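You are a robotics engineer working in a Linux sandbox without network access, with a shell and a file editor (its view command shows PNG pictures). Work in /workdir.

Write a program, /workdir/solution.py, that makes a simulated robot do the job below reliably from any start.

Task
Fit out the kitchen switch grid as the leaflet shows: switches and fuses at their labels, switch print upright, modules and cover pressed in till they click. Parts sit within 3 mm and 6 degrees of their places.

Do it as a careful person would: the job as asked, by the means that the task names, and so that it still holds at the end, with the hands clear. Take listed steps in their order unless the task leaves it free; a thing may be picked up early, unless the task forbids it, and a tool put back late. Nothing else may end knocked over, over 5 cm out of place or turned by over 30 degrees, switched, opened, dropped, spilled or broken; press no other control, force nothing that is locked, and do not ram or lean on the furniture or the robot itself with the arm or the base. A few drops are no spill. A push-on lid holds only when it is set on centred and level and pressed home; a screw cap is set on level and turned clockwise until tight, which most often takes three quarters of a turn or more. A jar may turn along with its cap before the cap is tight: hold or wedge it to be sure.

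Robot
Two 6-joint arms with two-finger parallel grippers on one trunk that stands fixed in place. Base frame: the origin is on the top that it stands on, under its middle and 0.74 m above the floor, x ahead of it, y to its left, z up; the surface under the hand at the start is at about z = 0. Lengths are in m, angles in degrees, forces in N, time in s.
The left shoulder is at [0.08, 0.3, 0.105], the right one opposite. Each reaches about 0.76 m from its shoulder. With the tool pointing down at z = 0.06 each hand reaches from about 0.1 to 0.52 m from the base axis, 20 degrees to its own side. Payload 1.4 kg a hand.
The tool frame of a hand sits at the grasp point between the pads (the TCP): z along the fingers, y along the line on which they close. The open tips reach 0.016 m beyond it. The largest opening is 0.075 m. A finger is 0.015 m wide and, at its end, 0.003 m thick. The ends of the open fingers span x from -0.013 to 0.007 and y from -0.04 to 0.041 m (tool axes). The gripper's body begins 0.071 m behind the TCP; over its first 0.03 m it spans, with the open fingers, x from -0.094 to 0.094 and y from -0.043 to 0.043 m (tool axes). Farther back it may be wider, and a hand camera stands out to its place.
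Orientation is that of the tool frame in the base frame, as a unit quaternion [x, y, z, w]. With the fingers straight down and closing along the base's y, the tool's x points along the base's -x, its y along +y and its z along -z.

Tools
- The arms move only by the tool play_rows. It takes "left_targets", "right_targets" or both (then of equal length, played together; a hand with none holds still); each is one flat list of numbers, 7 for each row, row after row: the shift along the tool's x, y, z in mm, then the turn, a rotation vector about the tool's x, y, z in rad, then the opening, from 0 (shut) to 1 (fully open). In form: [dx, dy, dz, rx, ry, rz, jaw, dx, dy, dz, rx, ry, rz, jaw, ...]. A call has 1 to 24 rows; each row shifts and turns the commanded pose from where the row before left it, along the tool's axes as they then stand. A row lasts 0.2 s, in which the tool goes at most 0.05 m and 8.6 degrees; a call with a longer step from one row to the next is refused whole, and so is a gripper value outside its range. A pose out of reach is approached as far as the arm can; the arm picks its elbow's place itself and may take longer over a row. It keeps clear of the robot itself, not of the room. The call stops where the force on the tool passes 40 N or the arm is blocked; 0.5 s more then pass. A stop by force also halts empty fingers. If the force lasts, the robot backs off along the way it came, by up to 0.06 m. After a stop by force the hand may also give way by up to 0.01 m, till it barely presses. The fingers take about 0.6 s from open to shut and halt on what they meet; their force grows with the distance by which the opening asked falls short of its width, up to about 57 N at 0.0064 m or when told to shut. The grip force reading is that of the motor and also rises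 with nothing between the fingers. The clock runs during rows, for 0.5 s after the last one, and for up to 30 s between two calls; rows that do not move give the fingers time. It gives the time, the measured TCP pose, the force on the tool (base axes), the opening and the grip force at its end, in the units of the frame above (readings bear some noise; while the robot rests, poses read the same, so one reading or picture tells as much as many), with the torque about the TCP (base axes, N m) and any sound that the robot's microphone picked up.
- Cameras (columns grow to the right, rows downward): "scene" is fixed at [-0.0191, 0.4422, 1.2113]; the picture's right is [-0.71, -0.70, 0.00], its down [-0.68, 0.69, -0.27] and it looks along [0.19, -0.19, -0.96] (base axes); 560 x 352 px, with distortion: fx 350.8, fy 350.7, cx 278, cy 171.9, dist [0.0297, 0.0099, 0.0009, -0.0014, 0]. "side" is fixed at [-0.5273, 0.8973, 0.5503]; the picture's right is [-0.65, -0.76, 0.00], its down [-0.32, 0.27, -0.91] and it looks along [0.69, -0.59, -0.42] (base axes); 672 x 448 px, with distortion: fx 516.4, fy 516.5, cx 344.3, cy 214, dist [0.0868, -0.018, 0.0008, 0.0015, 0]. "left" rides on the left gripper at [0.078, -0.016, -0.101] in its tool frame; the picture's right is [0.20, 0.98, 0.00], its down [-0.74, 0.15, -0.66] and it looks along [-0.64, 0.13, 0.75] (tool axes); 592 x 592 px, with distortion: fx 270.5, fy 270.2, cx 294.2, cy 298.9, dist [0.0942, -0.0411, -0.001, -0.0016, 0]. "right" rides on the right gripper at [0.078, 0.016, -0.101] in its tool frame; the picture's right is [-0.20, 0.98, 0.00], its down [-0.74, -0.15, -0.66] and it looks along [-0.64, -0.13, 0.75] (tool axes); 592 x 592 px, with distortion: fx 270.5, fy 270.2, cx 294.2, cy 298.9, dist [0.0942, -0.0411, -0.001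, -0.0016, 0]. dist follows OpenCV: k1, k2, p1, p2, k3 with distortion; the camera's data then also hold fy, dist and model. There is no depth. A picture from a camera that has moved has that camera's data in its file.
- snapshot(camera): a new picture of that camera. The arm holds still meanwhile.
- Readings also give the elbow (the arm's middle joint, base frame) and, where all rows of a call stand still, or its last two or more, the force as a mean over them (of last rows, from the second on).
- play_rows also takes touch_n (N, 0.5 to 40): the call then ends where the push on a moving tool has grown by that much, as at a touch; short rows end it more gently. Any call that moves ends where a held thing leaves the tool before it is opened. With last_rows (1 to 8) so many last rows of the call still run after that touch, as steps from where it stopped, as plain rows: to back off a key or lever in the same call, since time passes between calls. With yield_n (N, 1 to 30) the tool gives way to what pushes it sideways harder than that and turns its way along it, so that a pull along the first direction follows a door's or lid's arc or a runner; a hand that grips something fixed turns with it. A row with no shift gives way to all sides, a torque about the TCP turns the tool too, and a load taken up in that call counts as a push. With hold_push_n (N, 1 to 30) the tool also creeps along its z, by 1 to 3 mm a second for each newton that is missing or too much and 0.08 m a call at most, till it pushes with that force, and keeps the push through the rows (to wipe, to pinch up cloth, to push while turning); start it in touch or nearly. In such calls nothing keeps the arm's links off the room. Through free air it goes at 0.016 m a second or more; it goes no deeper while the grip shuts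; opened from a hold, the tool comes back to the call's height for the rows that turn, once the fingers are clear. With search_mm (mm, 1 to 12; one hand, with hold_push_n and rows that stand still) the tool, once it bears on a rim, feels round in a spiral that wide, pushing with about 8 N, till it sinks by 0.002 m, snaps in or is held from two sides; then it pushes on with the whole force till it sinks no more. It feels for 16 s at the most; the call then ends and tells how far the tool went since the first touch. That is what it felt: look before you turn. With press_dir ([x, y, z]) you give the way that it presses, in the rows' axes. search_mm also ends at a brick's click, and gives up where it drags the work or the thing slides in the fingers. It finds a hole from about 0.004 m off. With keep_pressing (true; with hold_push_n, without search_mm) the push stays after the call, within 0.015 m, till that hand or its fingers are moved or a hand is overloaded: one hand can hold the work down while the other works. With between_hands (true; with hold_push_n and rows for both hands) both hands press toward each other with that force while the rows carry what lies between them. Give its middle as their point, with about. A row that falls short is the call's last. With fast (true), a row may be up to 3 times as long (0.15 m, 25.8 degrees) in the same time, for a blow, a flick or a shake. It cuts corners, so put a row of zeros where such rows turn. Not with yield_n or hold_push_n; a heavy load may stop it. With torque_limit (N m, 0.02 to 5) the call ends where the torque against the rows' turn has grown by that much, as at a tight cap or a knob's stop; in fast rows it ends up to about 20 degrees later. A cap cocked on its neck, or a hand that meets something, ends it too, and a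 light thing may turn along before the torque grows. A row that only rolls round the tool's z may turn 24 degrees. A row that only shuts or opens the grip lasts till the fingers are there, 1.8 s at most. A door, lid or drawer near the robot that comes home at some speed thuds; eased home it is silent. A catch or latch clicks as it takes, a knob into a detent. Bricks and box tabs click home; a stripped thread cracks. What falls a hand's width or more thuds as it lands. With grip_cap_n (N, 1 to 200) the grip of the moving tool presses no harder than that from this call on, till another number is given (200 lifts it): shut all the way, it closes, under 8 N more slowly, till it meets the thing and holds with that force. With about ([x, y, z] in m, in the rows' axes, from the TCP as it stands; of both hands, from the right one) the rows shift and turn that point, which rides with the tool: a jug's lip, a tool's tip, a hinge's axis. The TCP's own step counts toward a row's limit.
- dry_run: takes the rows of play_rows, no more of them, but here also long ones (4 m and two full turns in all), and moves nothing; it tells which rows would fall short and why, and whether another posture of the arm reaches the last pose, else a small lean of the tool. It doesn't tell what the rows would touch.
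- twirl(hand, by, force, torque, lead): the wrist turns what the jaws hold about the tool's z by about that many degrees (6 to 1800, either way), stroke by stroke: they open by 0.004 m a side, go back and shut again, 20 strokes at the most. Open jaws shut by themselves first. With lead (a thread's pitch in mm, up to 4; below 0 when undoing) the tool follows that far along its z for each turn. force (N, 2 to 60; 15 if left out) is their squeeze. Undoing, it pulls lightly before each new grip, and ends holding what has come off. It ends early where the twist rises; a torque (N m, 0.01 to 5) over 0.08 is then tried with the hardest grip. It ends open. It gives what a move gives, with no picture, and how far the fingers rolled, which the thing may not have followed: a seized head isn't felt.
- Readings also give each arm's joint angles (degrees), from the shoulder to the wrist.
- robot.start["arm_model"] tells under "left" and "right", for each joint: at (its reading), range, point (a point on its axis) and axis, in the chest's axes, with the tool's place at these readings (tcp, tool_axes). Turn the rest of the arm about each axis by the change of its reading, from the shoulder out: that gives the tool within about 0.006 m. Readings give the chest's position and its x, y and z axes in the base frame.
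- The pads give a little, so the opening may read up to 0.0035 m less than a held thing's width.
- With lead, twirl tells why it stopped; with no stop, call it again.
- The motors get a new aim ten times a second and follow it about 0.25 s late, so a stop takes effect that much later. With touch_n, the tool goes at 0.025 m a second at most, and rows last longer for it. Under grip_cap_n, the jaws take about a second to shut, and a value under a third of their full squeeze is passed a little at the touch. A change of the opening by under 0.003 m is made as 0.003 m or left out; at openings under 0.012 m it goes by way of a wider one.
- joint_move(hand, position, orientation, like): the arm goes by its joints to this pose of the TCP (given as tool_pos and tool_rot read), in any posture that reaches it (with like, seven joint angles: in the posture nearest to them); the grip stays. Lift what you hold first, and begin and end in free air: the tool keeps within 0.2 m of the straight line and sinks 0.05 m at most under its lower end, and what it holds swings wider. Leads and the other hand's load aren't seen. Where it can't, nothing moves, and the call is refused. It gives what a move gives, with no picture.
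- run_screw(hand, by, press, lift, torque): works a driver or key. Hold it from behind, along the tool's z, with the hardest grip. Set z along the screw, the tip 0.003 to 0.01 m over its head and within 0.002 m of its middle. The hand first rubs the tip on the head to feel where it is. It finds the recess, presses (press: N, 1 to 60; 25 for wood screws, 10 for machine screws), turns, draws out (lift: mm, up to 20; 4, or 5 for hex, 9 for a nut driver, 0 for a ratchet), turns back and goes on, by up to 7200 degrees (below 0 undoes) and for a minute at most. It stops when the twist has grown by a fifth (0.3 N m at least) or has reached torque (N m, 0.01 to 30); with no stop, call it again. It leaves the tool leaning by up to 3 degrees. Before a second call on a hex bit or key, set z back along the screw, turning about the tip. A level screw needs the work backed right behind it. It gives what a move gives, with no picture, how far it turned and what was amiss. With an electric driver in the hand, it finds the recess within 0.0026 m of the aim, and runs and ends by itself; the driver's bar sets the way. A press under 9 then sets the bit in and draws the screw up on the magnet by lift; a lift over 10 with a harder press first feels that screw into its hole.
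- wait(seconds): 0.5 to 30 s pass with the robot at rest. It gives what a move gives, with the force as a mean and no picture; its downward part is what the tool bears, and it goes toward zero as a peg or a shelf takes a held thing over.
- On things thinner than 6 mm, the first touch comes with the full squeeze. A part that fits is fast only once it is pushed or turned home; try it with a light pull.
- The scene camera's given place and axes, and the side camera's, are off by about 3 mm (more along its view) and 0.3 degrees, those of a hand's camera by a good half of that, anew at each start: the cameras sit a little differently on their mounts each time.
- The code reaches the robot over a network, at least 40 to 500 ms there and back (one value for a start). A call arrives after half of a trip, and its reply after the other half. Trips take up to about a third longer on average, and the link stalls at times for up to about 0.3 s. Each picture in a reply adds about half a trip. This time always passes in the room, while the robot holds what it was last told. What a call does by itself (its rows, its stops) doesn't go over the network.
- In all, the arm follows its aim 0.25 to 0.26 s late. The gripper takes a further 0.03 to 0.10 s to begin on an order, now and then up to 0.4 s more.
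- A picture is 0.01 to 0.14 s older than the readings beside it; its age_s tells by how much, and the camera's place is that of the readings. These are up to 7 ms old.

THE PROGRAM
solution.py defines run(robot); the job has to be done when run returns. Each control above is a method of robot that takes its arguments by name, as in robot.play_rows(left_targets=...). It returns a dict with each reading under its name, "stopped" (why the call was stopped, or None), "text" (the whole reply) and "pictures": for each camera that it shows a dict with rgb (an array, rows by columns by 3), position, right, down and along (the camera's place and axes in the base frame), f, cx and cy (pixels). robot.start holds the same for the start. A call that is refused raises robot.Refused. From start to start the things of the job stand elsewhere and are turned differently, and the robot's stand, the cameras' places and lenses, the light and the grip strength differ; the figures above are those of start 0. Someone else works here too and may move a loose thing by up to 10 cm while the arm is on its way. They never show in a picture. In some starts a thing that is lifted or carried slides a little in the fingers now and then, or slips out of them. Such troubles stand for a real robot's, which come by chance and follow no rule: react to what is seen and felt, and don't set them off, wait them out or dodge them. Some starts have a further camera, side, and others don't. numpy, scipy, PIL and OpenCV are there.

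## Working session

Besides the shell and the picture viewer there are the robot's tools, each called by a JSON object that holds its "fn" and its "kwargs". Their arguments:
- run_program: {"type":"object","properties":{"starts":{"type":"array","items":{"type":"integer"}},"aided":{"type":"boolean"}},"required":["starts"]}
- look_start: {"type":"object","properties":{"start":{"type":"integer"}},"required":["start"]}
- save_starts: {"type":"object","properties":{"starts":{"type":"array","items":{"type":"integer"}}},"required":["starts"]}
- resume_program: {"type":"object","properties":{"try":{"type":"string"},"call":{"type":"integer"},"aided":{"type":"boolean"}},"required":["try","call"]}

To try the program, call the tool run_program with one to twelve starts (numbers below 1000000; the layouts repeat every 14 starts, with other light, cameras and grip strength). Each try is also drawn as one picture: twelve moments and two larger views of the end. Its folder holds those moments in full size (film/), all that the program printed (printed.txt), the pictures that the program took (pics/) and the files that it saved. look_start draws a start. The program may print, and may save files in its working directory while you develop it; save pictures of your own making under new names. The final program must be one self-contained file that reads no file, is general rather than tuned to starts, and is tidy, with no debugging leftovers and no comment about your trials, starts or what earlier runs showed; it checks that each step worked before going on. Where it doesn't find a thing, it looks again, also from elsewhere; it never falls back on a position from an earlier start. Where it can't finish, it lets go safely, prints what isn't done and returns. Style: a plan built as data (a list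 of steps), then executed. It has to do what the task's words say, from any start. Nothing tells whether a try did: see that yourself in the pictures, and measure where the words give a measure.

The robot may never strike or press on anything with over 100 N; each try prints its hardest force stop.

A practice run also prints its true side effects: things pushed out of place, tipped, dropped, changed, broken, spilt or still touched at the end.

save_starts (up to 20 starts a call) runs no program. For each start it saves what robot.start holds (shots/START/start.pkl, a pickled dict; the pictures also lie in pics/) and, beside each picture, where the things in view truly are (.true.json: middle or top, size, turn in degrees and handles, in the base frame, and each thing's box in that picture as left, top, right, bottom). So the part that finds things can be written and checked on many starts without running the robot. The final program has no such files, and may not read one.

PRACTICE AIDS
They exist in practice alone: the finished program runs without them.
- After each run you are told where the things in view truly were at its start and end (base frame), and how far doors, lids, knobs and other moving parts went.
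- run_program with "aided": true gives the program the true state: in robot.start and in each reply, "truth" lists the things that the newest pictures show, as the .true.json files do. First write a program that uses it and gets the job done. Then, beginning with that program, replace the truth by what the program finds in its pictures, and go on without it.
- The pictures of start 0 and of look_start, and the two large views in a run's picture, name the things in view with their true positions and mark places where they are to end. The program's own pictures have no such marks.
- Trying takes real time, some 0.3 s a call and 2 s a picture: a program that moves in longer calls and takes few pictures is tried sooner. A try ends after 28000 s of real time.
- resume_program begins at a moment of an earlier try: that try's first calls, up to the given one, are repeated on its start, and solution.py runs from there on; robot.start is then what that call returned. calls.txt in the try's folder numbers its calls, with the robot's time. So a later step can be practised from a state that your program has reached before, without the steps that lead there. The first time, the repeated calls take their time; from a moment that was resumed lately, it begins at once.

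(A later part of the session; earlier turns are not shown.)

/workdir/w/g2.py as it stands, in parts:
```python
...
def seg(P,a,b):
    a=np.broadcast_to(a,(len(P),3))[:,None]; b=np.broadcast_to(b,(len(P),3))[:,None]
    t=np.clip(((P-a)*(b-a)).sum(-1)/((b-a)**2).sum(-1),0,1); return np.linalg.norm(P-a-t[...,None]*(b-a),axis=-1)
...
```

```bash
cd /workdir && cat parts/10*.py && cat build.py && cat src/harness.py && cat w/t10.py && cat w/ed.py && cat w/s.sh
```

```text
"""Fits out the kitchen switch grid as its leaflet shows.

Parts are found by colour and measured by fitting edge models to the hand cameras' pictures. The same
fits calibrate the arms. Lengths are in m, except the drawings of the things, which are in mm.
"""
import itertools
from collections import Counter, defaultdict, namedtuple
from contextlib import suppress
from functools import cached_property, lru_cache

import cv2
import numpy as np
from scipy.spatial import ConvexHull
from scipy.spatial.transform import Rotation

MM = 1e-3
DEG = np.pi / 180


class Trouble(Exception):
    """A step did not go as intended."""


# ---------------------------------------------------------------- geometry

def skew(v):
    return np.array([[0, -v[2], v[1]], [v[2], 0, -v[0]], [-v[1], v[0], 0.0]])


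def rot(v):
    return cv2.Rodrigues(np.asarray(v, float))[0]


def rotvec(R):
    return Rotation.from_matrix(R).as_rotvec()


def pose(R=None, p=(0, 0, 0)):
    T = np.eye(4)
    T[:3, 3] = p
    if R is not None:
        T[:3, :3] = R
    return T


def shift(x=0, y=0, z=0):
    return pose(p=(x, y, z))


def turn(x=0, y=0, z=0):
    return pose(rot((x, y, z)))


def inv(T):
    return pose(T[:3, :3].T, -T[:3, :3].T @ T[:3, 3])


def move(T, points):
    return np.asarray(points, float) @ T[:3, :3].T + T[:3, 3]


def twist(x):
    return pose(rot(x[3:]), x[:3])


def untwist(T):
    return np.r_[T[:3, 3], rotvec(T[:3, :3])]


def adjoint(T):
    R = T[:3, :3]
    return np.block([[R, skew(T[:3, 3]) @ R], [np.zeros((3, 3)), R]])


def spread(*sigma):
    """Covariance of a pose from three deviations in mm and three in degrees."""
    return np.diag(np.r_[np.array(sigma[:3]) * MM, np.array(sigma[3:]) * DEG] ** 2)


def carried(cov, T):
    """A pose covariance as seen from the frame in which its own frame stands at T."""
    return adjoint(T) @ cov @ adjoint(T).T


def level(cov, W):
    """A pose covariance along the base's axes, in the frame of a thing at W."""
    return carried(cov, pose(W[:3, :3].T))


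def swing(a, b):
    """The least turn that takes one direction to another."""
    axis = np.cross(a, b)
    return turn(*axis / (np.linalg.norm(axis) + 1e-12) * np.arctan2(np.linalg.norm(axis), np.dot(a, b)))


def about(point, R):
    return shift(*point) @ R @ inv(shift(*point))


def distance_across(a, b):
    return np.linalg.norm(np.subtract(a, b)[:2])


def yaw_of(T):
    return np.arctan2(T[1, 0], T[0, 0])


def apart(A, B):
    """Distance and angle between two poses."""
    x = untwist(inv(A) @ B)
    return np.linalg.norm(x[:3]), np.linalg.norm(x[3:])


import glob,sys,re
src=''.join(open(f).read() for f in sorted(glob.glob('/workdir/parts/[0-9]*.py')))
open('/workdir/src/sol.py','w').write(src+"\n\nU = (MM, MM, MM, DEG, DEG, DEG)\n\n\ndef log(*a):\n    pass\n\n\nlog.step = log\n")
clean=''.join(l for l in src.splitlines(True) if not re.match(r'\s*log[.(]',l))
compile(clean,'solution.py','exec'); open('/workdir/src/clean.py','w').write(clean)
if 'final' in sys.argv: open('/workdir/solution.py','w').write(clean)
else: open('/workdir/solution.py','w').write("import sys; sys.path.insert(0,'/workdir/src')\nfrom harness import run\n")
print(clean.count('\n'),'lines;',sum(len(l)>120 for l in clean.split('\n')),'long')
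"""Development wrapper: logs, overlays, checkpoints."""
import sys,pickle,json,time,traceback,io,os,numpy as np,cv2
import sol
from sol import *
np.set_printoptions(precision=2,suppress=True,linewidth=200)
CFG=json.load(open('/workdir/cfg.json'))
class Rec:
    def __init__(s,robot): s._r=robot; s.start=robot.start; s.Refused=robot.Refused; s.calls=[]; s.n=0; s.t=0; s.truth=None
    def __getattr__(s,name):
        def f(**k):
            s.n+=1
            try: r=getattr(s._r,name)(**k)
            except s._r.Refused as e: s.calls.append((name,k,('refused',str(e)))); log('REFUSED',name,e); raise
            s.t=r.get('t',s.t); s.truth=r.get('truth',s.truth)
            c=dict(r); c['pictures']={a:{x:y for x,y in p.items() if x!='rgb'} for a,p in r.get('pictures',{}).items()}
            s.calls.append((name,k,c))
            if r.get('stopped'): log('STOPPED',r['stopped'])
            return r
        return f
REC=None; OUT=open('log.txt','w'); TRACKS=[]
def log(*a):
    print(f'[{REC.n if REC else 0}]',*[round(float(x),4) if isinstance(x,(float,np.floating)) else x for x in a],file=OUT,flush=True)
sol.log=log
_init=View.__init__
def init(s,*a,**k): _init(s,*a,**k); s.n=REC.n if REC else 0
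View.__init__=init
_track=View.track
def track(s,shape,T,cov,*a,**k):
    f=_track(s,shape,T,cov,*a,**k); i=s.shown(shape,f.T)
    TRACKS.append(dict(n=s.n,T0=T,cov=cov,T=f.T,info=f.info,score=f.score,uv=s.pixels(move(f.T,shape.points[i])).astype(np.float32),npts=len(shape.points),q=getattr(s,'q',None),cam=s.T)); return f
View.track=track
_measure=Bench.measure
def measure(s,arm,view,shape,W=None,*a,**k):
    W0=s.grid if W is None else W; r=_measure(s,arm,view,shape,W,*a,**k); t=TRACKS[-1]; t.update(hand=arm.hand,grid=W is None,ok=r is not None,mount=arm.camera)
    log('  measure','grid' if W is None else 'part',view.n,round(t['score'],2),untwist(inv(t['T0'])@t['T'])/(MM,MM,MM,DEG,DEG,DEG),'' if r is None or W is None else ('at',r[:3,3]*1000,round(yaw_of(r)/DEG,1)))
    return r
Bench.measure=measure
class P(pickle.Pickler):
    def persistent_id(s,o):
        if o is REC: return 'robot'
        for n in ('SWITCH','HOLDER','CARRIER','FRAME','COVER','GRID'):
            if o is getattr(sol,n): return n
class U(pickle.Unpickler):
    def persistent_load(s,i): return REC if i=='robot' else getattr(sol,i)
import resource
T0=time.time(); STATE=dict(picks=0,armed=None)
def step(job,st):
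    k=[x.words for stage in PLAN for x in stage].index(st.words)
    if CFG.get('ck',1): P(open(f'ck{k:02d}_{REC.n}.pkl','wb')).dump((job,k,REC.n))
    if job.grid is not None: log('errors',*[a.errors/np.r_[[DEG]*12,sol.U,sol.U] for a in job.arms if a.calibrated],'grid',job.grid[:3,3]*1000,round(yaw_of(job.grid)/DEG,1))
    log('=== step',k,'t',REC.t,'real',round(time.time()-T0),'MB',resource.getrusage(0).ru_maxrss//1024,st.words)
    STATE['k']=k
    if k>=CFG.get('until',99): raise KeyboardInterrupt
log.step=step
_pick=Handler.pick
def pick(job,thing,W,take,stop=None):
    """Practice only: lets chosen parts fall after the lift, to exercise the recovery."""
    _pick(job,thing,W,take,stop); k=STATE['k']
    if k in CFG.get('drop',()) and k not in STATE.setdefault('dropped',set()):
        STATE['dropped'].add(k); arm=take.arm; rng=np.random.default_rng(int(W[0,3]*1e5)%1000+k)
        arm.follow(job.lifted(arm,arm.goal)[1:] or [arm.goal]); arm.take_stock()
        if k<19:
            with suppress(Trouble): arm.glide(arm.tool()@AT_TIPS@turn(*rng.normal(0,1,3)*(7*DEG,16*DEG,0))@inv(AT_TIPS))
        arm.set_jaws(0.06); REC.wait(seconds=0.5); arm.set_jaws(0); log('PRACTICE DROP',k); raise Trouble('dropped for practice')
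Handler.pick=pick
def run(robot):
    global REC
    REC=Rec(robot)
    if CFG.get('resume'):
        job,first,REC.n=U(open(CFG['resume'],'rb')).load(); Job.__init__=lambda s,r: s.__dict__.update(job.__dict__)
    try:
        if CFG.get('script'):
            exec(open(CFG['script']).read(),dict(globals(),job=sol.Job(REC),robot=REC)); return
        if CFG.get('steps'):
            names=[x.words for stage in PLAN for x in stage]; sol.PLAN=[[x for x in stage if names.index(x.words) in CFG['steps']] for stage in PLAN]
        sol.run(REC)
    except KeyboardInterrupt: pass
    except Exception: log(traceback.format_exc()); print(traceback.format_exc()[-600:])
    finally:
        log('end t',REC.t,'real',round(time.time()-T0),'cpu',round(time.process_time()))
        pickle.dump(dict(n0=REC.n-len(REC.calls),calls=REC.calls,tracks=TRACKS,start={k:v for k,v in robot.start.items()}),open('log.pkl','wb'))
from lib import *
job=load_pk(glob.glob('/workdir/runs/031_start74/ck07*.pkl')[0])[0]
th=thing(7)
for W in (shift(.13596,-.35148,0.001)@turn(z=-78.1*DEG),shift(.152,-.3559,0)@turn(z=-112.6*DEG)):
  grips=[*th.form.grips,*loose_grips(th.form,W)]
  print()
  for t in job.takes(th,W,grips)[:45]:
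    T=W@t.grip.pose
    print(round(t.cost,1),t.grip.lean,round(t.grip.width*1000,1),t.grip.askew,move(inv(W),move(T,(0,0,TIP)))*1000,'yaw',round(yaw_of(T)/DEG),t.arm.solve(T)/DEG,np.array([job.clearance(t.arm,t.arm.solve(shift(z=z)@T)) for z in (0,.032,.06)])*1000)
import glob
def path(f): return glob.glob('/workdir/parts/'+f+'*')[0]
def sub(f,a,b):
    f=path(f); s=open(f).read(); assert s.count(a)==1,(f,s.count(a),a); open(f,'w').write(s.replace(a,b))
def cut(f,a,b,new):
    f=path(f); s=open(f).read(); assert s.count(a)==1,(f,s.count(a),a); i=s.index(a); j=s.index(b,i+1) if b else len(s); open(f,'w').write(s[:i]+new+s[j:])
#!/bin/bash
# summary of a run's tries
for d in /workdir/runs/$(printf %03d $1)_start${2:-*}; do echo "== $(basename $d): $(grep -E '=== step' $d/log.txt | awk '{printf "%s@%s ", $4, $1}' | tr -d '[]')"; grep -E "TROUBLE|STOPPED|REFUSED|Error|end t|relay" $d/log.txt | cut -c1-130 | head -${3:-14}; done
```

```bash
cd /workdir && echo '{}' > cfg.json && cat w/g4.py && cat w/guard_script2.py && cat w/lib.py && ls runs | tail -20 && df -h /workdir | tail -1 && free -g && nproc
```

```text
from g3 import *
s=np.array([g['short'] for g in G])*1000
print(np.bincount(s[~col].astype(int))[80:140])
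best=None
for trial in range(6):
    balls=np.array([(0,38,0,20),(0,-38,0,20),(-15,45,-35,28),(-15,-45,-35,28),(-40,50,-70,40),(-40,-50,-70,40),(-60,0,-75,35),(86,0,-82,25),(86,20,-110,25),(86,-20,-110,25),(0,0,-100,40),(-44,0,-140,45)],float)+rng.normal(0,4,(12,4))
    K=len(balls); kinds=[0,0,1,1,2,3]
    x=np.r_[np.ravel(balls),-20,0,30,0,0,30,35, 0,0,0,0,0,300,5, 0,-70,40,0,70,40,32, 0,0,0,0,0,60,35, 20,-30,105,20,30,105,35, 0,0,0,0,0,260,15.]
    x[4*K:]+=rng.normal(0,5,len(kinds)*7)
    sel=rng.random(len(G))<.6
    t=time.time(); x,g=fit(x,K,kinds,sel,n=15); g=model(x,K,kinds,sel|True); e=np.abs(g.reshape(len(g),-1).min(1)).mean(); print(e,time.time()-t,flush=True)
    if best is None or e<best[0]: best=e,x,g
report(best[1],best[2],K,kinds); pickle.dump((best[1],K,kinds),open('g4.pkl','wb'))
import re
arm=job.arms[1]; L=arm.links
arm.follow([arm.parked]); arm.goal=arm.parked; arm.anchor()
def probe(R,z,r0,b,r1=0.02,steps=1):
    d=np.array([np.cos(b),np.sin(b),0]); A=shift(*(L.base+d*r0)[:2],z)@R; B=shift(*(L.base+d*r1)[:2],z)@R; q=L.inverse(A)
    mid=arm.parked.copy(); mid[0]=q[0]; mid[5]=q[5]
    path=list(np.linspace(arm.aim,mid,2))+list(np.linspace(mid,q,3))[1:]
    rows=arm.rows(path)+[np.r_[untwist(inv(A)@B)/(MM,MM,MM,1,1,1)/steps,arm.jaw]]*steps
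    text=robot.dry_run(**{arm.hand+'_targets':np.ravel(rows).tolist()})['text']
    m=re.search(r'short: row (\d+).*?\(row \d+: (.*?); short by ([\d.]+) m',text)
    return (round(r0-(r0-r1)*(int(m.group(1))-3)/steps+float(m.group(3)),4),m.group(2)[-8:]) if m else text
for jaw in (1,0.5,0):
    arm.set_jaws(jaw*WIDEST)
    for yaw in (0,90):
        R=turn(y=15*DEG)@turn(z=yaw*DEG)@DOWN
        log(jaw,yaw,[probe(R,0.04,r,0) for r in (0.2,0.203,0.206,0.209)],probe(R,0.04,0.15,0,0.07,20))
arm.set_jaws(0.03)
for yaw in (0,90):
  R=turn(y=15*DEG)@turn(z=yaw*DEG)@DOWN
  r=probe(R,0.04,0.15,0,0.07,20)[0]
  arm.goal=arm.q; arm.follow(list(np.linspace(arm.q,L.inverse(shift(*(L.base+(r+0.03,0,0.12)))@R),12))); log('at',arm.tool()[:3,3])
  arm.follow([L.inverse(shift(*(L.base+(r+0.03,0,0.045)))@R)]*2)
  try:
    for x in np.arange(r+0.028,0.05,-0.002): arm.follow([L.inverse(shift(*(L.base+(x,0,0.045)))@R)])
  except Trouble as e: log('real',yaw,r,x,e,arm.tool()[:3,3]-L.base,arm.force,REC.calls[-1][2]['text'].split('\n')[9])
  arm.follow([L.inverse(shift(*(L.base+(r+0.03,0,0.12)))@R)]*2); arm.follow([arm.parked]); arm.goal=arm.parked; arm.anchor()
import sys,pickle,glob,json; sys.path.insert(0,'/workdir/src')
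from sol import *
import sol
np.set_printoptions(precision=2,suppress=True,linewidth=200)
U=(MM,MM,MM,DEG,DEG,DEG)
class Run:
    def __init__(s,n,st='*'):
        s.dir=glob.glob(f'/workdir/runs/{n:03d}_start{st}')[0]; s.L=L=pickle.load(open(s.dir+'/log.pkl','rb')); s.n0=L.get('n0',0)
        s.F=dict(zip([i for i,c in enumerate(L['calls'],s.n0+1) if c[0]=='snapshot'][::-1],sorted([f for f in glob.glob(s.dir+'/pics/*.png') if '/000_' not in f],key=lambda f:int(f.split('/')[-1].split('_')[0]))[::-1]))
    def call(s,n): return s.L['calls'][n-1-s.n0]
    def tracks(s,n): return [t for t in s.L['tracks'] if t['n']==n]
    def view(s,n,T=None):
        c=s.call(n); cam=c[1]['camera']; p=dict(c[2]['pictures'][cam]); p['rgb']=cv2.imread(s.F[n])[...,::-1].copy()
        tr=s.tracks(n); v=View(p,T if T is not None else tr[-1]['cam'] if tr else None); v.n=n; v.hand=cam
        if cam!='scene':
            v.mount=[t['mount'] for t in s.L['tracks'] if t.get('hand')==cam][-1]
            v.opening=next(s.call(k)[2][cam+'_opening'] for k in range(n,0,-1) if cam+'_opening' in s.call(k)[2])
            v.blockers=draw_fingers(v.opening).placed(inv(v.mount))
        return v
def overlay(v,items,half=45,sc=5,at=None):
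    """items: (shape,T); crop about the first item"""
    c=v.pixels(move(items[0][1],items[0][0].middle)[None])[0] if at is None else np.array(at)
    M=np.array([[sc,0,-(c[0]-half)*sc],[0,sc,-(c[1]-half)*sc]],float)
    im=cv2.warpAffine((255*(v.rgb[...,::-1]/255)**.8).astype(np.uint8),M,(int(2*half*sc),)*2,flags=cv2.INTER_CUBIC)
    for (sh,T),col in zip(items,[(0,255,0),(255,0,255),(255,255,0)]*9):
        for u in v.pixels(move(T,sh.points[v.shown(sh,T)]))@M[:,:2].T+M[:,2]: cv2.circle(im,tuple(int(round(a)) for a in u),1,col,-1)
    im=im[::-1,::-1].copy(); cv2.putText(im,str(v.n),(3,16),0,.6,(0,255,255),1); return im
def sheet(ims,cols,f='/workdir/w/a.png'):
    ims=ims+[ims[0]*0]*(-len(ims)%cols); cv2.imwrite(f,np.vstack([np.hstack(ims[k:k+cols]) for k in range(0,len(ims),cols)]))
import os
sol.Fit.__new__.__defaults__=(0,)
def load_ck(run,st,k):
    f=glob.glob(f'/workdir/runs/{run:03d}_start{st}/ck{k:02d}_*.pkl')[0]
    class Un(pickle.Unpickler):
        def persistent_load(s,i): return None if i=='robot' else getattr(sol,i)
    return Un(open(f,'rb')).load()[0]
def load_pk(f):
    class Un(pickle.Unpickler):
        def persistent_load(s,i): return None if i=='robot' else getattr(sol,i)
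    return Un(open(f,'rb')).load()

STEPS=[x for stage in PLAN for x in stage]
def thing(k): return STEPS[k].arguments[0]
middle=lambda s:s.middle; radius=lambda s:s.radius; lowest=lambda s,W:s.lowest(W)
029_start54
029_start55
029_start56
029_start57
030_start58
030_start59
030_start60
030_start61
030_start62
030_start63
031_start59
031_start60
031_start73
031_start74
031_start76
031_start88
032_start0
032_start3
032_start4
033_start0
/dev/vda        252G  6.7G   75G   9% /
               total        used        free      shared  buff/cache   available
Mem:               3           0           3           0           0           3
Swap:              0           0           0
2
```

```bash
cd /workdir/w && cat g2.py g3.py; cat ../parts/20*.py | sed -n 1,204p
```

```text
from lib import *
from scipy.optimize import least_squares
G=[g for g in pickle.load(open('guard_pts.pkl','rb')) if 'body' in g['why'] and g['q'] is not None]
T=np.array([g['T'] for g in G]); col=np.array([g['column'] for g in G]); foot=np.array([g['L'].base for g in G])
sh=np.array([g['L'].rods(g['q'])[1][0] for g in G]); el=np.array([g['L'].rods(g['q'])[1][1] for g in G]); jaw=np.array([g['jaw'] for g in G])
st=np.array([g['st'] for g in G]); Q=np.array([g['q'] for g in G])
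def seg(P,a,b):
    a=np.broadcast_to(a,(len(P),3))[:,None]; b=np.broadcast_to(b,(len(P),3))[:,None]
    t=np.clip(((P-a)*(b-a)).sum(-1)/((b-a)**2).sum(-1),0,1); return np.linalg.norm(P-a-t[...,None]*(b-a),axis=-1)
def world(B): return np.einsum('nij,kj->nki',T[:,:3,:3],B[:,:3])+T[:,None,:3,3]
if __name__=='__main__':
    P=world(GRIPPER_BALLS); r=GRIPPER_BALLS[:,3]
    g=np.stack([seg(P,foot+(0,0,.05),sh)-r-.032,seg(P,sh,el)-r-.015,seg(P,np.zeros(3),np.array([0,0,.9]))-r-.064,seg(P,foot+(-.01,-.072,.013),foot+(-.01,.072,.013))-r-.042],1)*1000
    i=g.reshape(len(g),-1).argmin(1); m=g.reshape(len(g),-1).min(1)
    for k in np.unique(i): print(divmod(k,3),(i==k).sum(),np.percentile(m[i==k],(2,16,50,84,98)))
    for s in (0,4,3): print(s,np.median(m[st==s]),foot[st==s][:2])
    for j in (.4,.7,1): print(j,np.median(m[jaw==j]))
    im=np.full((800,1400,3),255,np.uint8)
    for t,f,c in zip(T,foot,col):
        p=t[:3,3]-(0 if c else f); p=p*(1,np.sign(f[1]),1)*1000; z=p[2]; colr=tuple(int(x) for x in cv2.applyColorMap(np.uint8([[min(255,z*1.7)]]),cv2.COLORMAP_JET)[0,0])
        cv2.circle(im,(int(300+700*c+p[1]*1.6),int(330-p[0]*1.6)),2,colr,-1)
        cv2.circle(im,(int(100+700*c+np.hypot(*p[:2])*2),int(790-z*2)),1,(0,0,0),-1)
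    for c in (0,1): cv2.drawMarker(im,(300+700*c,330),(0,0,0)); cv2.line(im,(100+700*c,490),(100+700*c,790),(0,0,0))
    cv2.imwrite('a.png',im)
from g2 import *
import time
rng=np.random.default_rng(0)
R=T[:,:3,:3]; p=T[:,:3,3]*1000; F=foot*1000
yaw=Q[:,0]; RY=Rotation.from_rotvec(np.outer(yaw,(0,0,1))).as_matrix()
U_=np.array([g['L'].frames(g['q'])[2] for g in G]); SH=sh*1000
def body_pts(kind,c):
    if kind==0: return np.broadcast_to(c,F.shape)
    if kind==1: return F+c
    if kind==2: return F+RY@c
    return SH+U_[:,:3,:3]@c
def model(x,K,kinds,sel):
    B=x[:4*K].reshape(K,4); P=np.einsum('nij,kj->nki',R[sel],B[:,:3])+p[sel,None]
    C=x[4*K:].reshape(-1,7)
    return np.stack([seg(P,body_pts(k,c[:3])[sel],body_pts(k,c[3:6])[sel]+1e-3)-c[6]-B[:,3] for k,c in zip(kinds,C)],1)
def fit(x,K,kinds,sel,temps=(4,1.5,.3),n=25):
    x0=x.copy()
    for t in temps:
        def f(x):
            g=model(x,K,kinds,sel).reshape(sel.sum(),-1); m=g.min(1); w=np.exp(-(g-m[:,None])/t); return np.r_[(w*g).sum(1)/w.sum(1),(x-x0)*.01]
        x=least_squares(f,x,loss='soft_l1',f_scale=1.5,max_nfev=n).x
    g=model(x,K,kinds,sel); return x,g
def report(x,g,K,kinds):
    m=g.reshape(len(g),-1).min(1); i=g.reshape(len(g),-1).argmin(1)
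    print('res',np.percentile(m,(1,5,16,50,84,95,99)))
    for k,b in enumerate(x[:4*K].reshape(K,4)): print('  ball',b.round(1),(i%K==k).sum())
    for k,c in enumerate(x[4*K:].reshape(-1,7)): print('  body',kinds[k],c.round(1),(i//K==k).sum())
if __name__=='__main__':
    balls=[(0,30,-6,23),(0,-30,-6,23),(-36,40,-60,55),(-36,-40,-60,55),(-50,0,-90,55),(86,0,-82,25),(0,0,-100,50),(-30,0,-150,50)]
    K=len(balls); kinds=[0,0]
    x=np.r_[np.ravel(balls),0,0,0,0,0,20,50,0,0,0,0,0,300,10.]
    t=time.time(); x,g=fit(x,K,kinds,col); report(x,g,K,kinds); print(time.time()-t)
    kinds=[1,1,2,3]
    x=np.r_[np.ravel(balls),-10,-72,13,-10,72,13,42, 0,0,0,0,0,60,35, 20,-20,105,20,20,105,35, 0,0,0,0,0,260,25.]
    t=time.time(); x,g=fit(x,K,kinds,~col); report(x,g,K,kinds); print(time.time()-t)
# ---------------------------------------------------------------- drawings of the things (mm)

def ring(a, b, z, x=0, y=0):
    return [(x - a, y - b, z), (x + a, y - b, z), (x + a, y + b, z), (x - a, y + b, z)]


def lattice(xs, ys, z=0):
    return np.stack(np.meshgrid(xs, ys, z), -1).reshape(-1, 3)


class Shape:
    """Convex solids, which hide what lies behind them, and short pieces of the edges that show."""

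    def __init__(self):
        self.corners, self.solids = [], []
        self.points, self.steps, self.weights = np.zeros((0, 3)), np.zeros((0, 3)), np.zeros(0)

    def line(self, a, b, weight=1.0, piece=3.0):
        a, b = np.array(a, float), np.array(b, float)
        n = max(1, round(np.linalg.norm(b - a) / piece))
        self.points = np.vstack([self.points, (a + np.outer((np.arange(n) + 0.5) / n, b - a)) * MM])
        self.steps = np.vstack([self.steps, np.tile((b - a) * MM / n, (n, 1))])
        self.weights = np.r_[self.weights, [weight] * n]

    def loop(self, points, weight=1.0):
        for a, b in zip(points, points[1:] + points[:1]):
            self.line(a, b, weight)

    def solid(self, points):
        points = np.array(points, float) * MM
        self.corners.append(points)
        self.solids.append(np.unique(ConvexHull(points).equations.round(7), axis=0))

    def block(self, low, top, weights=(1, 1, 1)):
        """A solid between two rings; weights are those of its lower, upright and upper edges."""
        self.solid(low + top)
        if weights[0]:
            self.loop(low, weights[0])
        for a, b in zip(low, top) if weights[1] else ():
            self.line(a, b, weights[1])
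        if weights[2]:
            self.loop(top, weights[2])

    def plus(self, other, T, weight=1.0):
        both = Shape()
        both.corners = self.corners + [move(T, c) for c in other.corners]
        both.solids = self.solids + other.placed(T)
        both.points = np.vstack([self.points, move(T, other.points)])
        both.steps = np.vstack([self.steps, other.steps @ T[:3, :3].T])
        both.weights = np.r_[self.weights, other.weights * weight]
        return both

    def placed(self, T):
        return [planes @ inv(T) for planes in self.solids]

    @cached_property
    def hull(self):
        return np.vstack(self.corners)

    @cached_property
    def middle(self):
        return (self.hull.min(0) + self.hull.max(0)) / 2

    @cached_property
    def radius(self):
        return np.linalg.norm(np.ptp(self.hull[:, :2], axis=0)) / 2

    @cached_property
    def top(self):
        return self.hull[:, 2].max()

    def lowest(self, W):
        return move(W, self.hull)[:, 2].min()


PITCH, ROW = 26, 34                  # the grid's slots
GRID_TOP = 44                        # over the bench
BODY, FLANGE, HEAD = 20, 22.5, 34    # heights on a module
STEM, CAP = 20, 29.2                 # heights on a fuse carrier
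RAILS, TRAY = 16, 17                 # on which frame and cover lie, and in which the carriers stand


def draw_fingers(opening):
    s = Shape()
    for side in (1, -1):
        def at(*points):
            return [(x, side * (y + opening / 2 / MM), z) for x, y, z in points]
        tip = at((5.9, 0, 16), (5.9, 3, 16), (-6.4, 3, 15.3), (-6.4, 0, 15.3))
        knee = at((6.2, 1, -11.3), (6.2, 7.7, -11.3), (-28.6, 7.7, -11.3), (-28.6, 1, -11.3))
        root = at((6.8, 2.6, -58), (6.8, 26.5, -58), (-67.5, 26.5, -58), (-67.5, 2.6, -58))
        back, belly = at((6.5, 18.5, -38), (-52.5, 2.1, -40))
        s.solid(tip + knee)
        s.solid(knee + root)
        s.line(tip[0], tip[1], 3, piece=1.5)
        for a, b in ((tip[0], tip[3]), (tip[1], knee[1]), (knee[1], back), (tip[3], belly)):
            s.line(a, b, piece=1.5)
    s.solid(ring(40, 90, -56, -25) + ring(40, 90, -150, -25))
    return s


def draw_grid():
    """Origin in the middle of the top; x runs along the rows as the labels read, y towards the switches."""
    s = Shape()
    half_x, half_y, slot_x, slot_y, lead, deep = 100, 70, 10.93, 19.4, 1.12, 1.66
    for a, b in zip(ring(half_x, half_y, 0), ring(half_x, half_y, -30)):
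        s.line(a, b, 0.5)
    s.loop(ring(half_x, half_y, 0))
    s.loop(ring(half_x, half_y, -30), 0.2)
    s.solid(ring(half_x, half_y, -3) + ring(half_x, half_y, -30))
    columns = (np.arange(6) - 2.5) * PITCH
    xs = [-half_x] + [x + d for x in columns for d in (-slot_x, slot_x)] + [half_x]
    ys = [-half_y] + [y + d for y in (-ROW, ROW) for d in (-slot_y, slot_y)] + [half_y]
    walls = [(x0, x1, -half_y, half_y) for x0, x1 in zip(xs[::2], xs[1::2])]
    walls += [(-half_x, half_x, y0, y1) for y0, y1 in zip(ys[::2], ys[1::2])]
    for x0, x1, y0, y1 in walls:
        a, b, x, y = (x1 - x0) / 2, (y1 - y0) / 2, (x0 + x1) / 2, (y0 + y1) / 2
        s.solid(ring(a - lead, b - lead, 0, x, y) + ring(a, b, -deep, x, y) + ring(a, b, -30, x, y))
    for x in columns:
        for y in (-ROW, ROW):
            s.loop(ring(slot_x, slot_y, -deep, x, y), 0.7)
            s.loop(ring(slot_x + lead, slot_y + lead, 0, x, y), 0.3)
        s.loop(ring(12.06, 5.05, 0.25, x, 5.45))
    s.line((-78, -10.5, 0.25), (78, -10.5, 0.25))
    for side in (-1, 1):
        s.line((78 * side, -10.5, 0.25), (78 * side, 0, 0.25))
        for y in (-ROW, ROW):
            s.loop([(89 * side + 4 * np.cos(a), y + 4 * np.sin(a), 0) for a in np.arange(8) * np.pi / 4])
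    return s


def draw_module():
    s = Shape()
    s.block(ring(10.4, 19.1, 0), ring(10.4, 19.1, BODY), (1, 1, 0))
    s.block(ring(12.45, 23, BODY), ring(12.45, 23, FLANGE))
    return s


def draw_switch():
    """The rocker's raised, printed half lies towards y."""
    s = draw_module()
    s.block(ring(11.7, 17.2, FLANGE), ring(11.7, 17.2, HEAD - 1.3), (0.2, 1, 0.6))
    s.block(ring(11.7, 17.2, HEAD - 1.3), ring(10.4, 15.9, HEAD), (0, 0, 0.6))
    s.block(ring(9.4, 14.2, HEAD), ring(9.4, 14.2, 35.5)[:2] + ring(9.4, 14.2, 38.8)[2:], (0.2, 1, 1))
    return s


def draw_holder():
    s = draw_module()
    s.block(ring(11.7, 17.2, FLANGE), ring(11.7, 17.2, HEAD), (0.2, 1, 1))
    s.solids.pop()
    s.solid(ring(11.7, 17.2, FLANGE) + ring(11.7, 17.2, HEAD - 2))
    for side in (-1, 1):
        s.solid(ring(2.65, 17.2, HEAD, 9.05 * side) + ring(3.15, 17.2, HEAD - 1.4, 8.55 * side))
        s.solid(ring(11.7, 1.05, HEAD, 0, 16.15 * side) + ring(11.7, 1.7, HEAD - 1.4, 0, 15.5 * side))
    s.loop(ring(5.4, 13.8, HEAD - 1.4))
    s.loop(ring(6.4, 15.1, HEAD), 0.5)
    return s


def draw_carrier():
    s = Shape()
    s.block(ring(4.85, 13.58, 0), ring(4.85, 13.58, STEM), (1, 1, 0))
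    s.block(ring(7.62, 15.3, STEM), ring(7.62, 15.3, CAP))
    for x in (-4.85, 4.85):
        s.loop([(x, -12.5, 3.5), (x, 12.5, 3.5), (x, 12.5, 9.9), (x, -12.5, 9.9)])
        for y in (-7.12, 7.12):
            s.line((x, y, 3.5), (x, y, 9.9))
    return s


# Each letter's advance and strokes, in hundredths of the type size.
LETTERS = {
    "1": (56, [(9, 52), (30, 65), (30, 5)], [(8, 5), (51, 5)]),
    "3": (56, [(10, 53), (17, 63), (28, 65), (40, 61), (42, 50), (35, 39), (23, 36), (37, 33), (45, 22), (41, 9), (28, 4),
               (15, 7), (9, 19)]),
    "5": (56, [(47, 64), (16, 64), (13, 35), (22, 41), (33, 41), (44, 33), (46, 20), (40, 8), (27, 4), (16, 7), (10, 17)]),
    "A": (72, [(9, 2), (36, 66), (63, 2)], [(18, 23), (54, 23)]),
    " ": (24,),
}


def draw_rating(text):
    """The strokes of the print on a fuse carrier's cap, along its y."""
    starts = np.cumsum([0] + [LETTERS[letter][0] for letter in text])
    size = min(0.133, 22.6 / starts[-1]) * MM
    return [np.array([(35 - y, x + start - starts[-1] / 2, 0) for x, y in stroke]) * size
            for letter, start in zip(text, starts) for stroke in LETTERS[letter][1:]]


def draw_plate(half_x, half_y, thick):
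    s = Shape()
    window_x, window_y = 77.8, 17.8
    for a, b, y in ((half_x, half_y, 0), (window_x, window_y, ROW), (window_x, window_y, -ROW)):
        s.loop(ring(a, b, thick, 0, y))
        s.loop(ring(a, b, 0, 0, y), 0.7)
    bars = [(half_x, ROW - window_y, 0, 0)]
    for side in (-1, 1):
        bars.append((half_x, (half_y - ROW - window_y) / 2, 0, side * (half_y + ROW + window_y) / 2))
        bars.append(((half_x - window_x) / 2, half_y, side * (half_x + window_x) / 2, 0))
    for a, b, x, y in bars:
        s.solid(ring(a, b, 0, x, y) + ring(a, b, thick, x, y))
    return s
```

```bash
cd /workdir/w && cat > g5.py <<'EOF'
from g3 import *
def unpack(x):
    b=x[:16].reshape(4,4); B=np.vstack([b,b*(1,-1,1,1),[(x[16],0,x[17],x[18])]]); return B
def gaps(x):
    B=unpack(x); P=np.einsum('nij,kj->nki',R,B[:,:3])+p[:,None]; c=x[19:]
    return np.stack([seg(P,F+(c[0],-c[1],c[2]),F+(c[0],c[1],c[2]))-c[3]-B[:,3],
      seg(P,F+(0,0,c[4]),SH)-c[5]-B[:,3], seg(P,SH,el*1000)-c[6]-B[:,3],
      seg(P,np.array([c[7],0,c[8]]),np.array([c[9],0,c[10]]))-c[11]-B[:,3]],1)
x0=np.r_[-1,37,0,28, -8,44,-56,40, -65,40,-61,43, 95,20,-80,12, -52,-143,34, 1,71,40,26, 60,25,10, -18,63,4,38,33.]
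x=x0.copy()
for t in (3,1,.3):
    def f(x):
        g=gaps(x).reshape(len(p),-1); m=g.min(1); w=np.exp(-(g-m[:,None])/t); return np.r_[(w*g).sum(1)/w.sum(1),(x-x0)*.05]
    x=least_squares(f,x,loss='soft_l1',f_scale=1.5,max_nfev=30).x
print(x.round(0)); g=gaps(x.round(0)); m=g.reshape(len(g),-1).min(1); i=g.reshape(len(g),-1).argmin(1)
print(np.percentile(m,(1,5,16,50,84,95,99)),np.percentile(m[col],(1,5,16,50,84,95,99)))
print([(divmod(k,9),(i==k).sum()) for k in np.unique(i)]); print(SH[:2],F[:2], np.linalg.norm((SH-F)[:2],axis=1))
EOF
python g5.py
```

```text
[  -2.   36.   -1.   32.   -3.   51.  -58.   35.  -61.   40.  -61.   46.  116.   27.  -67.   -0.  -52. -143.   34.    1.   71.   42.   24.   33.   28.   14.  -71.  212.   20.   38.   17.]
[-14.09  -8.18  -4.11  -0.22   4.11   9.39  19.73] [-13.61  -9.51  -4.95  -0.58   4.07   8.6   12.68]
[((np.int64(0), np.int64(0)), np.int64(268)), ((np.int64(0), np.int64(1)), np.int64(28)), ((np.int64(0), np.int64(2)), np.int64(33)), ((np.int64(0), np.int64(3)), np.int64(2)), ((np.int64(0), np.int64(4)), np.int64(311)), ((np.int64(0), np.int64(5)), np.int64(25)), ((np.int64(0), np.int64(6)), np.int64(22)), ((np.int64(0), np.int64(7)), np.int64(1)), ((np.int64(1), np.int64(0)), np.int64(119)), ((np.int64(1), np.int64(1)), np.int64(227)), ((np.int64(1), np.int64(2)), np.int64(84)), ((np.int64(1), np.int64(3)), np.int64(87)), ((np.int64(1), np.int64(4)), np.int64(123)), ((np.int64(1), np.int64(5)), np.int64(181)), ((np.int64(1), np.int64(6)), np.int64(73)), ((np.int64(1), np.int64(7)), np.int64(91)), ((np.int64(2), np.int64(3)), np.int64(91)), ((np.int64(2), np.int64(7)), np.int64(78)), ((np.int64(3), np.int64(0)), np.int64(214)), ((np.int64(3), np.int64(1)), np.int64(10)), ((np.int64(3), np.int64(2)), np.int64(122)), ((np.int64(3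), np.int64(3)), np.int64(57)), ((np.int64(3), np.int64(4)), np.int64(237)), ((np.int64(3), np.int64(5)), np.int64(4)), ((np.int64(3), np.int64(6)), np.int64(100)), ((np.int64(3), np.int64(7)), np.int64(49))]
[[  78.95  306.49  105.1 ]
 [  79.95 -298.54  105.1 ]] [[  60.   300.1    0. ]
 [  60.  -299.9    0. ]] [106.99 106.99]
```

```bash
cd /workdir/w && python g2.py && python t10.py
```

```text
(np.int64(0), np.int64(1)) 876 [-16.07  -7.56   1.57   8.36  15.2 ]
(np.int64(0), np.int64(2)) 272 [-20.88 -12.62   5.24  16.    22.4 ]
(np.int64(1), np.int64(2)) 105 [-13.56  -8.91  -1.68   8.08  15.39]
(np.int64(2), np.int64(1)) 588 [-101.66  -83.76  -54.32  -31.33  -18.37]
(np.int64(2), np.int64(2)) 205 [-83.17 -70.77 -55.78 -41.84 -24.05]
(np.int64(3), np.int64(1)) 588 [-25.56 -11.47  -0.35   9.87  21.77]
(np.int64(3), np.int64(2)) 3 [ 1.1   4.86 14.   14.66 14.93]
0 -5.091119249289871 [[ 0.06  0.3   0.  ]
 [ 0.06 -0.3   0.  ]]
4 -5.062295821490071 [[ 0.06  0.3   0.  ]
 [ 0.06 -0.3   0.  ]]
3 -4.768375533686934 [[ 0.06  0.3   0.  ]
 [ 0.06 -0.3   0.  ]]
0.4 -4.875284824253353
0.7 -4.194063504981287
1 -5.516960705569264

5.2 -10 23.4 0 [ 0.   -4.9  26.54] yaw -168 [-16.06 -23.8   54.12 -24.31  -4.59  29.84] [-8.77 -9.62 -2.62]
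5.2 -20 23.4 0 [ 0.   -4.9  27.55] yaw -168 [-11.44 -12.05  50.83 -22.96  -7.71  24.36] [ 0.95 -2.08  2.57]
5.3 -10 34.4 0 [-4.9   0.   26.54] yaw 102 [-55.87 -22.32  53.4  -24.51   3.68 -19.71] [-7.84 -8.68 -1.74]
6.2 -20 34.4 0 [-4.9   0.   27.55] yaw 102 [-59.44 -10.37  49.75 -22.82   6.16 -15.38] [-4.8  -1.02  3.59]
6.6 -10 37.4 1 [ 7.    0.   26.54] yaw 102 [-57.5  -19.31  51.61 -25.6    3.41 -18.1 ] [0.7  1.58 7.94]
7.2 -10 37.4 1 [-0.   -0.   26.54] yaw 102 [-56.57 -21.07  52.68 -24.98   3.56 -19.02] [-3.68 -4.49  2.2 ]
7.4 0 37.4 1 [ 7.   0.  25.5] yaw 102 [-52.69 -31.34  55.48 -27.05  -0.06 -23.21] [-8.08 -7.06  1.28]
7.4 -30 34.4 0 [-4.9 -0.  28.5] yaw 102 [-61.8    1.19  45.97 -20.4    7.92 -11.99] [-6.21  5.89  8.09]
7.4 -10 26.4 1 [ 0.    7.   26.54] yaw -168 [-13.97 -20.86  52.44 -25.39  -4.26  27.77] [1.31 0.54 6.95]
7.6 -20 37.4 1 [ 7.    0.   27.55] yaw 102 [-60.62  -7.61  47.54 -23.24   5.77 -14.27] [ 0.52  9.47 13.71]
7.6 0 26.4 1 [ 0.   7.  25.5] yaw -168 [-20.17 -32.44  55.9  -26.45   0.07  34.27] [-8.92 -7.9   0.51]
7.9 -20 26.4 1 [ 0.    0.   27.55] yaw -168 [-10.79 -10.91  49.97 -23.16  -7.5   23.74] [5.1  2.17 6.66]
8.0 -20 43.3 21 [ 6.58  2.39 27.55] yaw 122 [-49.33  -5.33  45.66 -22.97   2.92  -6.01] [ 4.22  9.74 15.56]
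8.0 -20 26.4 1 [ 0.    7.   27.55] yaw -168 [ -9.93  -9.3   48.71 -23.39  -7.22  22.91] [11.1   8.32 12.6 ]
8.0 -20 37.4 1 [ 0.    0.   27.55] yaw 102 [-59.94  -9.22  48.86 -23.01   6.   -14.9 ] [-2.72  3.27  7.72]
8.2 -20 43.3 21 [-0.    0.   27.55] yaw 122 [-49.    -6.95  47.05 -22.77   3.03  -6.31] [ 1.18  6.7  12.84]
8.3 -10 26.4 1 [ 0.    0.   26.54] yaw -168 [-15.17 -22.59  53.44 -24.77  -4.45  28.95] [-4.65 -5.47  1.27]
8.3 0 37.4 1 [ 0.   0.  25.5] yaw 102 [-51.29 -33.18  56.26 -26.    -0.05 -24.61] [-14.02 -12.94  -4.15]
8.4 0 26.4 1 [ 0.   0.  25.5] yaw -168 [-21.95 -34.17  56.61 -25.44   0.06  36.05] [-14.77 -13.69  -4.84]
8.6 -30 43.3 21 [ 6.58  2.39 28.5 ] yaw 122 [-50.33   5.87  41.1  -19.42   3.78  -4.48] [12.22 14.36 17.65]
8.7 -10 36.8 21 [-2.39  6.58 26.54] yaw -148 [ -4.38 -25.21  54.8  -24.43  -5.79  38.1 ] [ -9.43 -10.29  -3.25]
8.8 -10 43.3 21 [ 0.    0.   26.54] yaw 122 [-47.39 -18.94  51.4  -25.3    1.81  -8.33] [-9.2   1.63  7.99]
9.0 -10 43.3 21 [ 6.58  2.39 26.54] yaw 122 [-47.83 -17.15  50.24 -25.91   1.73  -7.89] [-9.12  4.68 12.62]
9.1 0 43.3 21 [ 0.   0.  25.5] yaw 122 [-44.84 -31.62  55.6  -26.88  -0.02 -11.06] [-13.22  -7.85   0.55]
9.2 -30 43.3 21 [-0.   0.  28.5] yaw 122 [-50.08   4.43  42.68 -19.58   3.91  -4.7 ] [ 8.18 10.88 14.68]
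9.2 0 36.8 21 [ 0.   0.  25.5] yaw 172 [-28.26 -32.17  55.81 -26.58   0.05  22.35] [-12.39  -8.28   0.16]
9.3 10 43.3 21 [ 6.58  2.39 26.54] yaw 122 [-41.66 -42.89  58.46 -28.27  -2.81 -14.03] [-14.25 -11.22  -1.01]
9.3 10 36.8 21 [ 2.39  6.58 26.54] yaw 172 [-33.12 -42.92  58.43 -27.7    4.24  26.85] [-14.49 -11.45  -1.22]
9.5 -10 36.8 21 [-0.   -0.   26.54] yaw -148 [ -6.17 -26.85  55.64 -23.83  -6.04  39.88] [-14.38 -15.28  -7.92]
9.5 -30 37.4 1 [ 7.   0.  28.5] yaw 102 [-62.71   3.67  43.41 -20.2    7.48 -11.19] [-0.08 16.51 18.53]
9.6 -10 43.3 21 [ 6.58 -2.39 26.54] yaw 82 [-67.12 -22.95  53.73 -24.9    4.98 -28.39] [-12.92  -8.82  -1.87]
9.8 -20 43.0 41 [ 4.5   5.36 27.55] yaw 152 [-32.52  -4.77  45.12 -22.89  -1.5    6.42] [-4.53  2.    8.8 ]
9.8 -10 43.3 21 [ 0.    0.   26.54] yaw 82 [-65.64 -24.64  54.65 -24.27   5.21 -29.85] [-14.04 -13.9   -6.62]
9.9 -10 36.8 21 [ 2.39  6.58 26.54] yaw 172 [-23.62 -18.01  50.72 -25.83  -2.6   17.53] [-8.33  7.1  13.8 ]
9.9 -10 36.8 21 [ 0.    0.   26.54] yaw 172 [-24.31 -19.78  51.85 -25.21  -2.72  18.21] [-8.34  1.08  7.47]
10.1 -30 37.4 1 [ 0.   0.  28.5] yaw 102 [-62.18   2.22  44.92 -20.33   7.73 -11.65] [-3.79 10.24 12.36]
10.1 -20 36.8 21 [ 0.    0.   27.55] yaw 172 [-21.78  -7.88  47.7  -22.9   -4.59  15.17] [ 2.35  8.71 13.79]
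10.1 -20 36.8 21 [ 2.39  6.58 27.55] yaw 172 [-21.28  -6.27  46.34 -23.11  -4.42  14.69] [ 4.64 11.52 17.84]
10.2 -20 44.4 41 [ 5.36  4.5  27.55] yaw 142 [-38.12  -4.58  44.98 -22.86  -0.02   2.28] [-4.85  1.57  8.27]
10.4 -30 44.4 41 [-0.   0.  28.5] yaw 142 [-38.09   5.16  41.89 -19.31  -0.03   2.28] [1.5  4.38 8.51]
10.7 -30 43.0 41 [ 4.5   5.36 28.5 ] yaw 152 [-31.98   6.42  40.45 -19.2   -1.95   5.67] [ 7.16  9.37 12.89]
11.8 -20 43.0 41 [ 0.    0.   27.55] yaw 152 [-32.68  -6.38  46.53 -22.7   -1.56   6.58] [-10.11  -2.73   4.8 ]
11.8 -20 44.4 41 [ 0.    0.   27.55] yaw 142 [-38.12  -6.19  46.4  -22.67  -0.02   2.28] [-10.52  -3.24   4.19]
12.2 -30 44.4 41 [ 5.36  4.5  28.5 ] yaw 142 [-38.09   6.6   40.28 -19.13  -0.03   2.28] [ 6.97  9.07 12.49]
12.2 -30 43.0 41 [-0.  -0.  28.5] yaw 152 [-32.11   4.98  42.05 -19.37  -2.02   5.78] [1.72 4.72 8.95]

3.9 -20 23.4 0 [ 0.   -4.9  27.55] yaw 157 [-28.68  -3.92  44.59 -23.28  -2.05   7.99] [-0.22  5.72 12.06]
6.0 -10 34.4 0 [-4.9  -0.   26.54] yaw 67 [-64.8  -26.56  55.8  -25.29   7.25 -45.16] [-11.31 -12.49  -5.56]
6.3 -10 44.4 41 [ 5.36  4.5  26.54] yaw 107 [-51.35 -15.17  49.12 -27.28   3.55 -18.73] [14.73 17.88 23.3 ]
6.7 -10 44.4 41 [ 0.   -0.   26.54] yaw 107 [-50.48 -16.85  50.25 -26.81   3.69 -19.59] [12.73 11.78 17.44]
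6.7 -30 23.4 0 [ 0.  -4.9 28.5] yaw 157 [-27.96   7.19  39.81 -19.41  -2.68   6.96] [11.02 12.78 15.91]
7.0 0 44.4 41 [ 5.36  4.5  25.5 ] yaw 107 [-46.94 -26.77  53.56 -29.69  -0.02 -23.46] [ 8.41  9.04 16.15]
7.2 -10 43.3 21 [ 6.58  2.39 26.54] yaw 87 [-59.99 -18.82  51.49 -26.94   5.26 -30.  ] [ 3.55  7.37 13.23]
7.3 -20 43.0 41 [ 0.   -0.   27.55] yaw 117 [-48.63  -4.11  44.78 -23.66   4.67 -10.91] [14.9  23.27 27.24]
7.4 0 43.3 21 [ 6.58  2.39 25.5 ] yaw 87 [-52.94 -29.48  54.88 -28.32  -0.06 -37.46] [-0.57  0.1   7.73]
7.4 -20 26.4 1 [ 0.   -0.   27.55] yaw 157 [-28.53  -2.82  43.58 -23.36  -2.     7.85] [ 3.5   8.99 14.84]
7.4 -10 43.0 41 [-4.5   5.36 26.54] yaw -163 [-11.73 -17.44  50.5  -27.14  -4.75  30.99] [15.27 14.33 19.89]
7.5 -10 43.3 21 [ 0.   -0.   26.54] yaw 87 [-58.6  -20.41  52.47 -26.46   5.47 -31.39] [1.93 2.3  8.4 ]
7.5 -20 44.4 41 [ 0.   -0.   27.55] yaw 107 [-53.66  -5.44  45.92 -23.94   6.29 -15.64] [15.15 19.7  23.43]
7.6 -10 36.8 21 [ 0.   -0.   26.54] yaw 177 [-21.16 -16.    49.61 -26.88  -3.1   20.53] [-0.56 15.92 21.41]
7.8 0 43.0 41 [-4.5   5.36 25.5 ] yaw -163 [-17.95 -28.38  54.28 -28.91   0.08  37.55] [ 5.43  6.07 13.34]
7.8 0 44.4 41 [ 0.  -0.  25.5] yaw 107 [-45.69 -28.53  54.42 -28.8   -0.02 -24.71] [ 2.43  3.09 10.54]
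8.0 -10 43.0 41 [ 0.   -0.   26.54] yaw 117 [-46.34 -15.63  49.44 -26.87   2.75 -13.8 ] [ 3.29 15.23 20.75]
8.0 -20 26.4 1 [ 0.    7.   27.55] yaw 157 [-28.34  -1.26  42.1  -23.43  -1.93   7.67] [ 8.25 13.73 18.89]
8.2 -10 44.4 41 [ 0.   -0.   26.54] yaw -153 [ -8.95 -21.15  52.78 -26.44  -5.81  38.17] [4.59 3.57 9.6 ]
8.3 -10 43.3 21 [ 0.   -0.   26.54] yaw -133 [ -1.32 -26.53  55.64 -25.48  -7.39  50.51] [-7.46 -8.6  -1.92]
8.3 0 37.4 1 [ 7.  -0.  25.5] yaw 67 [-58.2  -33.26  56.52 -26.24  -0.09 -52.2 ] [-12.35 -11.6   -3.17]
8.4 10 36.8 21 [ 0.   -0.   26.54] yaw 177 [-31.54 -39.98  57.76 -29.66   4.85  30.74] [-8.16 -3.1   6.2 ]
8.4 -20 44.4 41 [ 5.36  4.5  27.55] yaw 107 [-54.31  -3.9   44.55 -24.03   6.07 -15.02] [18.84 25.92 29.48]
8.4 0 36.8 21 [ 0.  -0.  25.5] yaw 177 [-25.18 -27.87  54.06 -29.14   0.06  24.78] [-8.32  6.54 13.79]
8.4 -10 26.4 1 [ 0.    7.   26.54] yaw 157 [-29.26 -12.7   47.32 -27.38  -1.11   8.8 ] [-13.     4.46  13.16]
8.5 0 44.4 41 [-5.36  4.5  25.5 ] yaw -153 [-15.06 -29.94  55.01 -28.1    0.08  44.66] [0.74 1.4  8.95]
8.5 0 43.3 21 [ 0.  -0.  25.5] yaw 87 [-50.98 -31.02  55.57 -27.5   -0.05 -39.42] [-5.39 -4.69  3.26]
8.5 10 44.4 41 [ 5.36  4.5  26.54] yaw 107 [-40.1  -38.44  57.26 -30.38  -5.33 -29.94] [-2.45 -0.    9.06]
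8.6 -20 43.3 21 [ 6.58  2.39 27.55] yaw 87 [-64.77  -7.82  47.83 -24.66   9.04 -24.18] [ 2.08 14.21 18.09]
8.6 -20 43.0 41 [ 4.5   5.36 27.55] yaw 117 [-49.1   -2.56  43.36 -23.75   4.51 -10.47] [17.73 25.83 30.39]
8.6 -10 43.0 41 [ 0.   -0.   26.54] yaw -163 [-12.95 -19.06  51.54 -26.68  -4.94  32.21] [ 9.52  8.54 14.34]
8.6 -10 43.0 41 [ 4.5   5.36 26.54] yaw 117 [-46.97 -13.93  48.25 -27.34   2.64 -13.18] [ 4.42 21.7  26.97]
8.6 10 43.3 21 [ 6.58  2.39 26.54] yaw 87 [-42.42 -38.99  57.36 -27.95  -7.66 -47.57] [-9.44 -6.84  2.75]
8.7 0 43.0 41 [ 0.  -0.  25.5] yaw 117 [-42.86 -27.67  54.   -29.23  -0.   -17.54] [-2.95  5.93 13.22]
8.7 0 43.0 41 [ 0.  -0.  25.5] yaw -163 [-19.68 -29.98  55.04 -28.06   0.07  39.28] [-0.18  0.48  8.09]
8.7 0 43.0 41 [ 4.5   5.36 25.5 ] yaw 117 [-43.77 -25.82  53.07 -30.13  -0.01 -16.63] [-3.91 12.3  19.24]
8.8 10 36.8 21 [-2.39  6.58 26.54] yaw 177 [-29.9  -38.15  57.16 -31.02   4.61  29.11] [-10.76   0.91  12.02]
8.8 -10 36.8 21 [-2.39  6.58 26.54] yaw 177 [-20.43 -14.31  48.43 -27.35  -2.98  19.82] [ 0.98 19.62 27.18]
8.9 10 43.0 41 [-4.5   5.36 26.54] yaw -163 [-27.33 -38.57  57.22 -28.91   7.05  46.47] [-4.57 -2.08  7.14]
8.9 10 43.0 41 [ 4.5   5.36 26.54] yaw 117 [-38.75 -38.23  57.21 -31.25  -4.   -21.36] [-4.63  2.52 11.4 ]
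8.9 -20 36.8 21 [ 2.39  6.58 27.55] yaw 137 [-38.71  -1.11  42.01 -23.39   1.31  -1.39] [ 9.04 14.42 19.36]
8.9 -20 43.3 21 [ 0.   -0.   27.55] yaw 87 [-63.72  -9.35  49.06 -24.53   9.37 -25.18] [-0.09  8.94 12.98]
9.0 -10 44.4 41 [-5.36  4.5  26.54] yaw -153 [ -7.45 -19.59  51.83 -26.9   -5.59  36.68] [ 9.8   8.82 14.61]
9.0 0 44.4 41 [ 0.  -0.  25.5] yaw -153 [-17.16 -31.4   55.67 -27.3    0.07  46.76] [-4.27 -3.58  4.29]
9.0 -10 37.4 1 [ 0.   -0.   26.54] yaw 67 [-66.31 -25.54  55.29 -25.59   7.07 -43.65] [-11.04 -10.12  -3.35]
```

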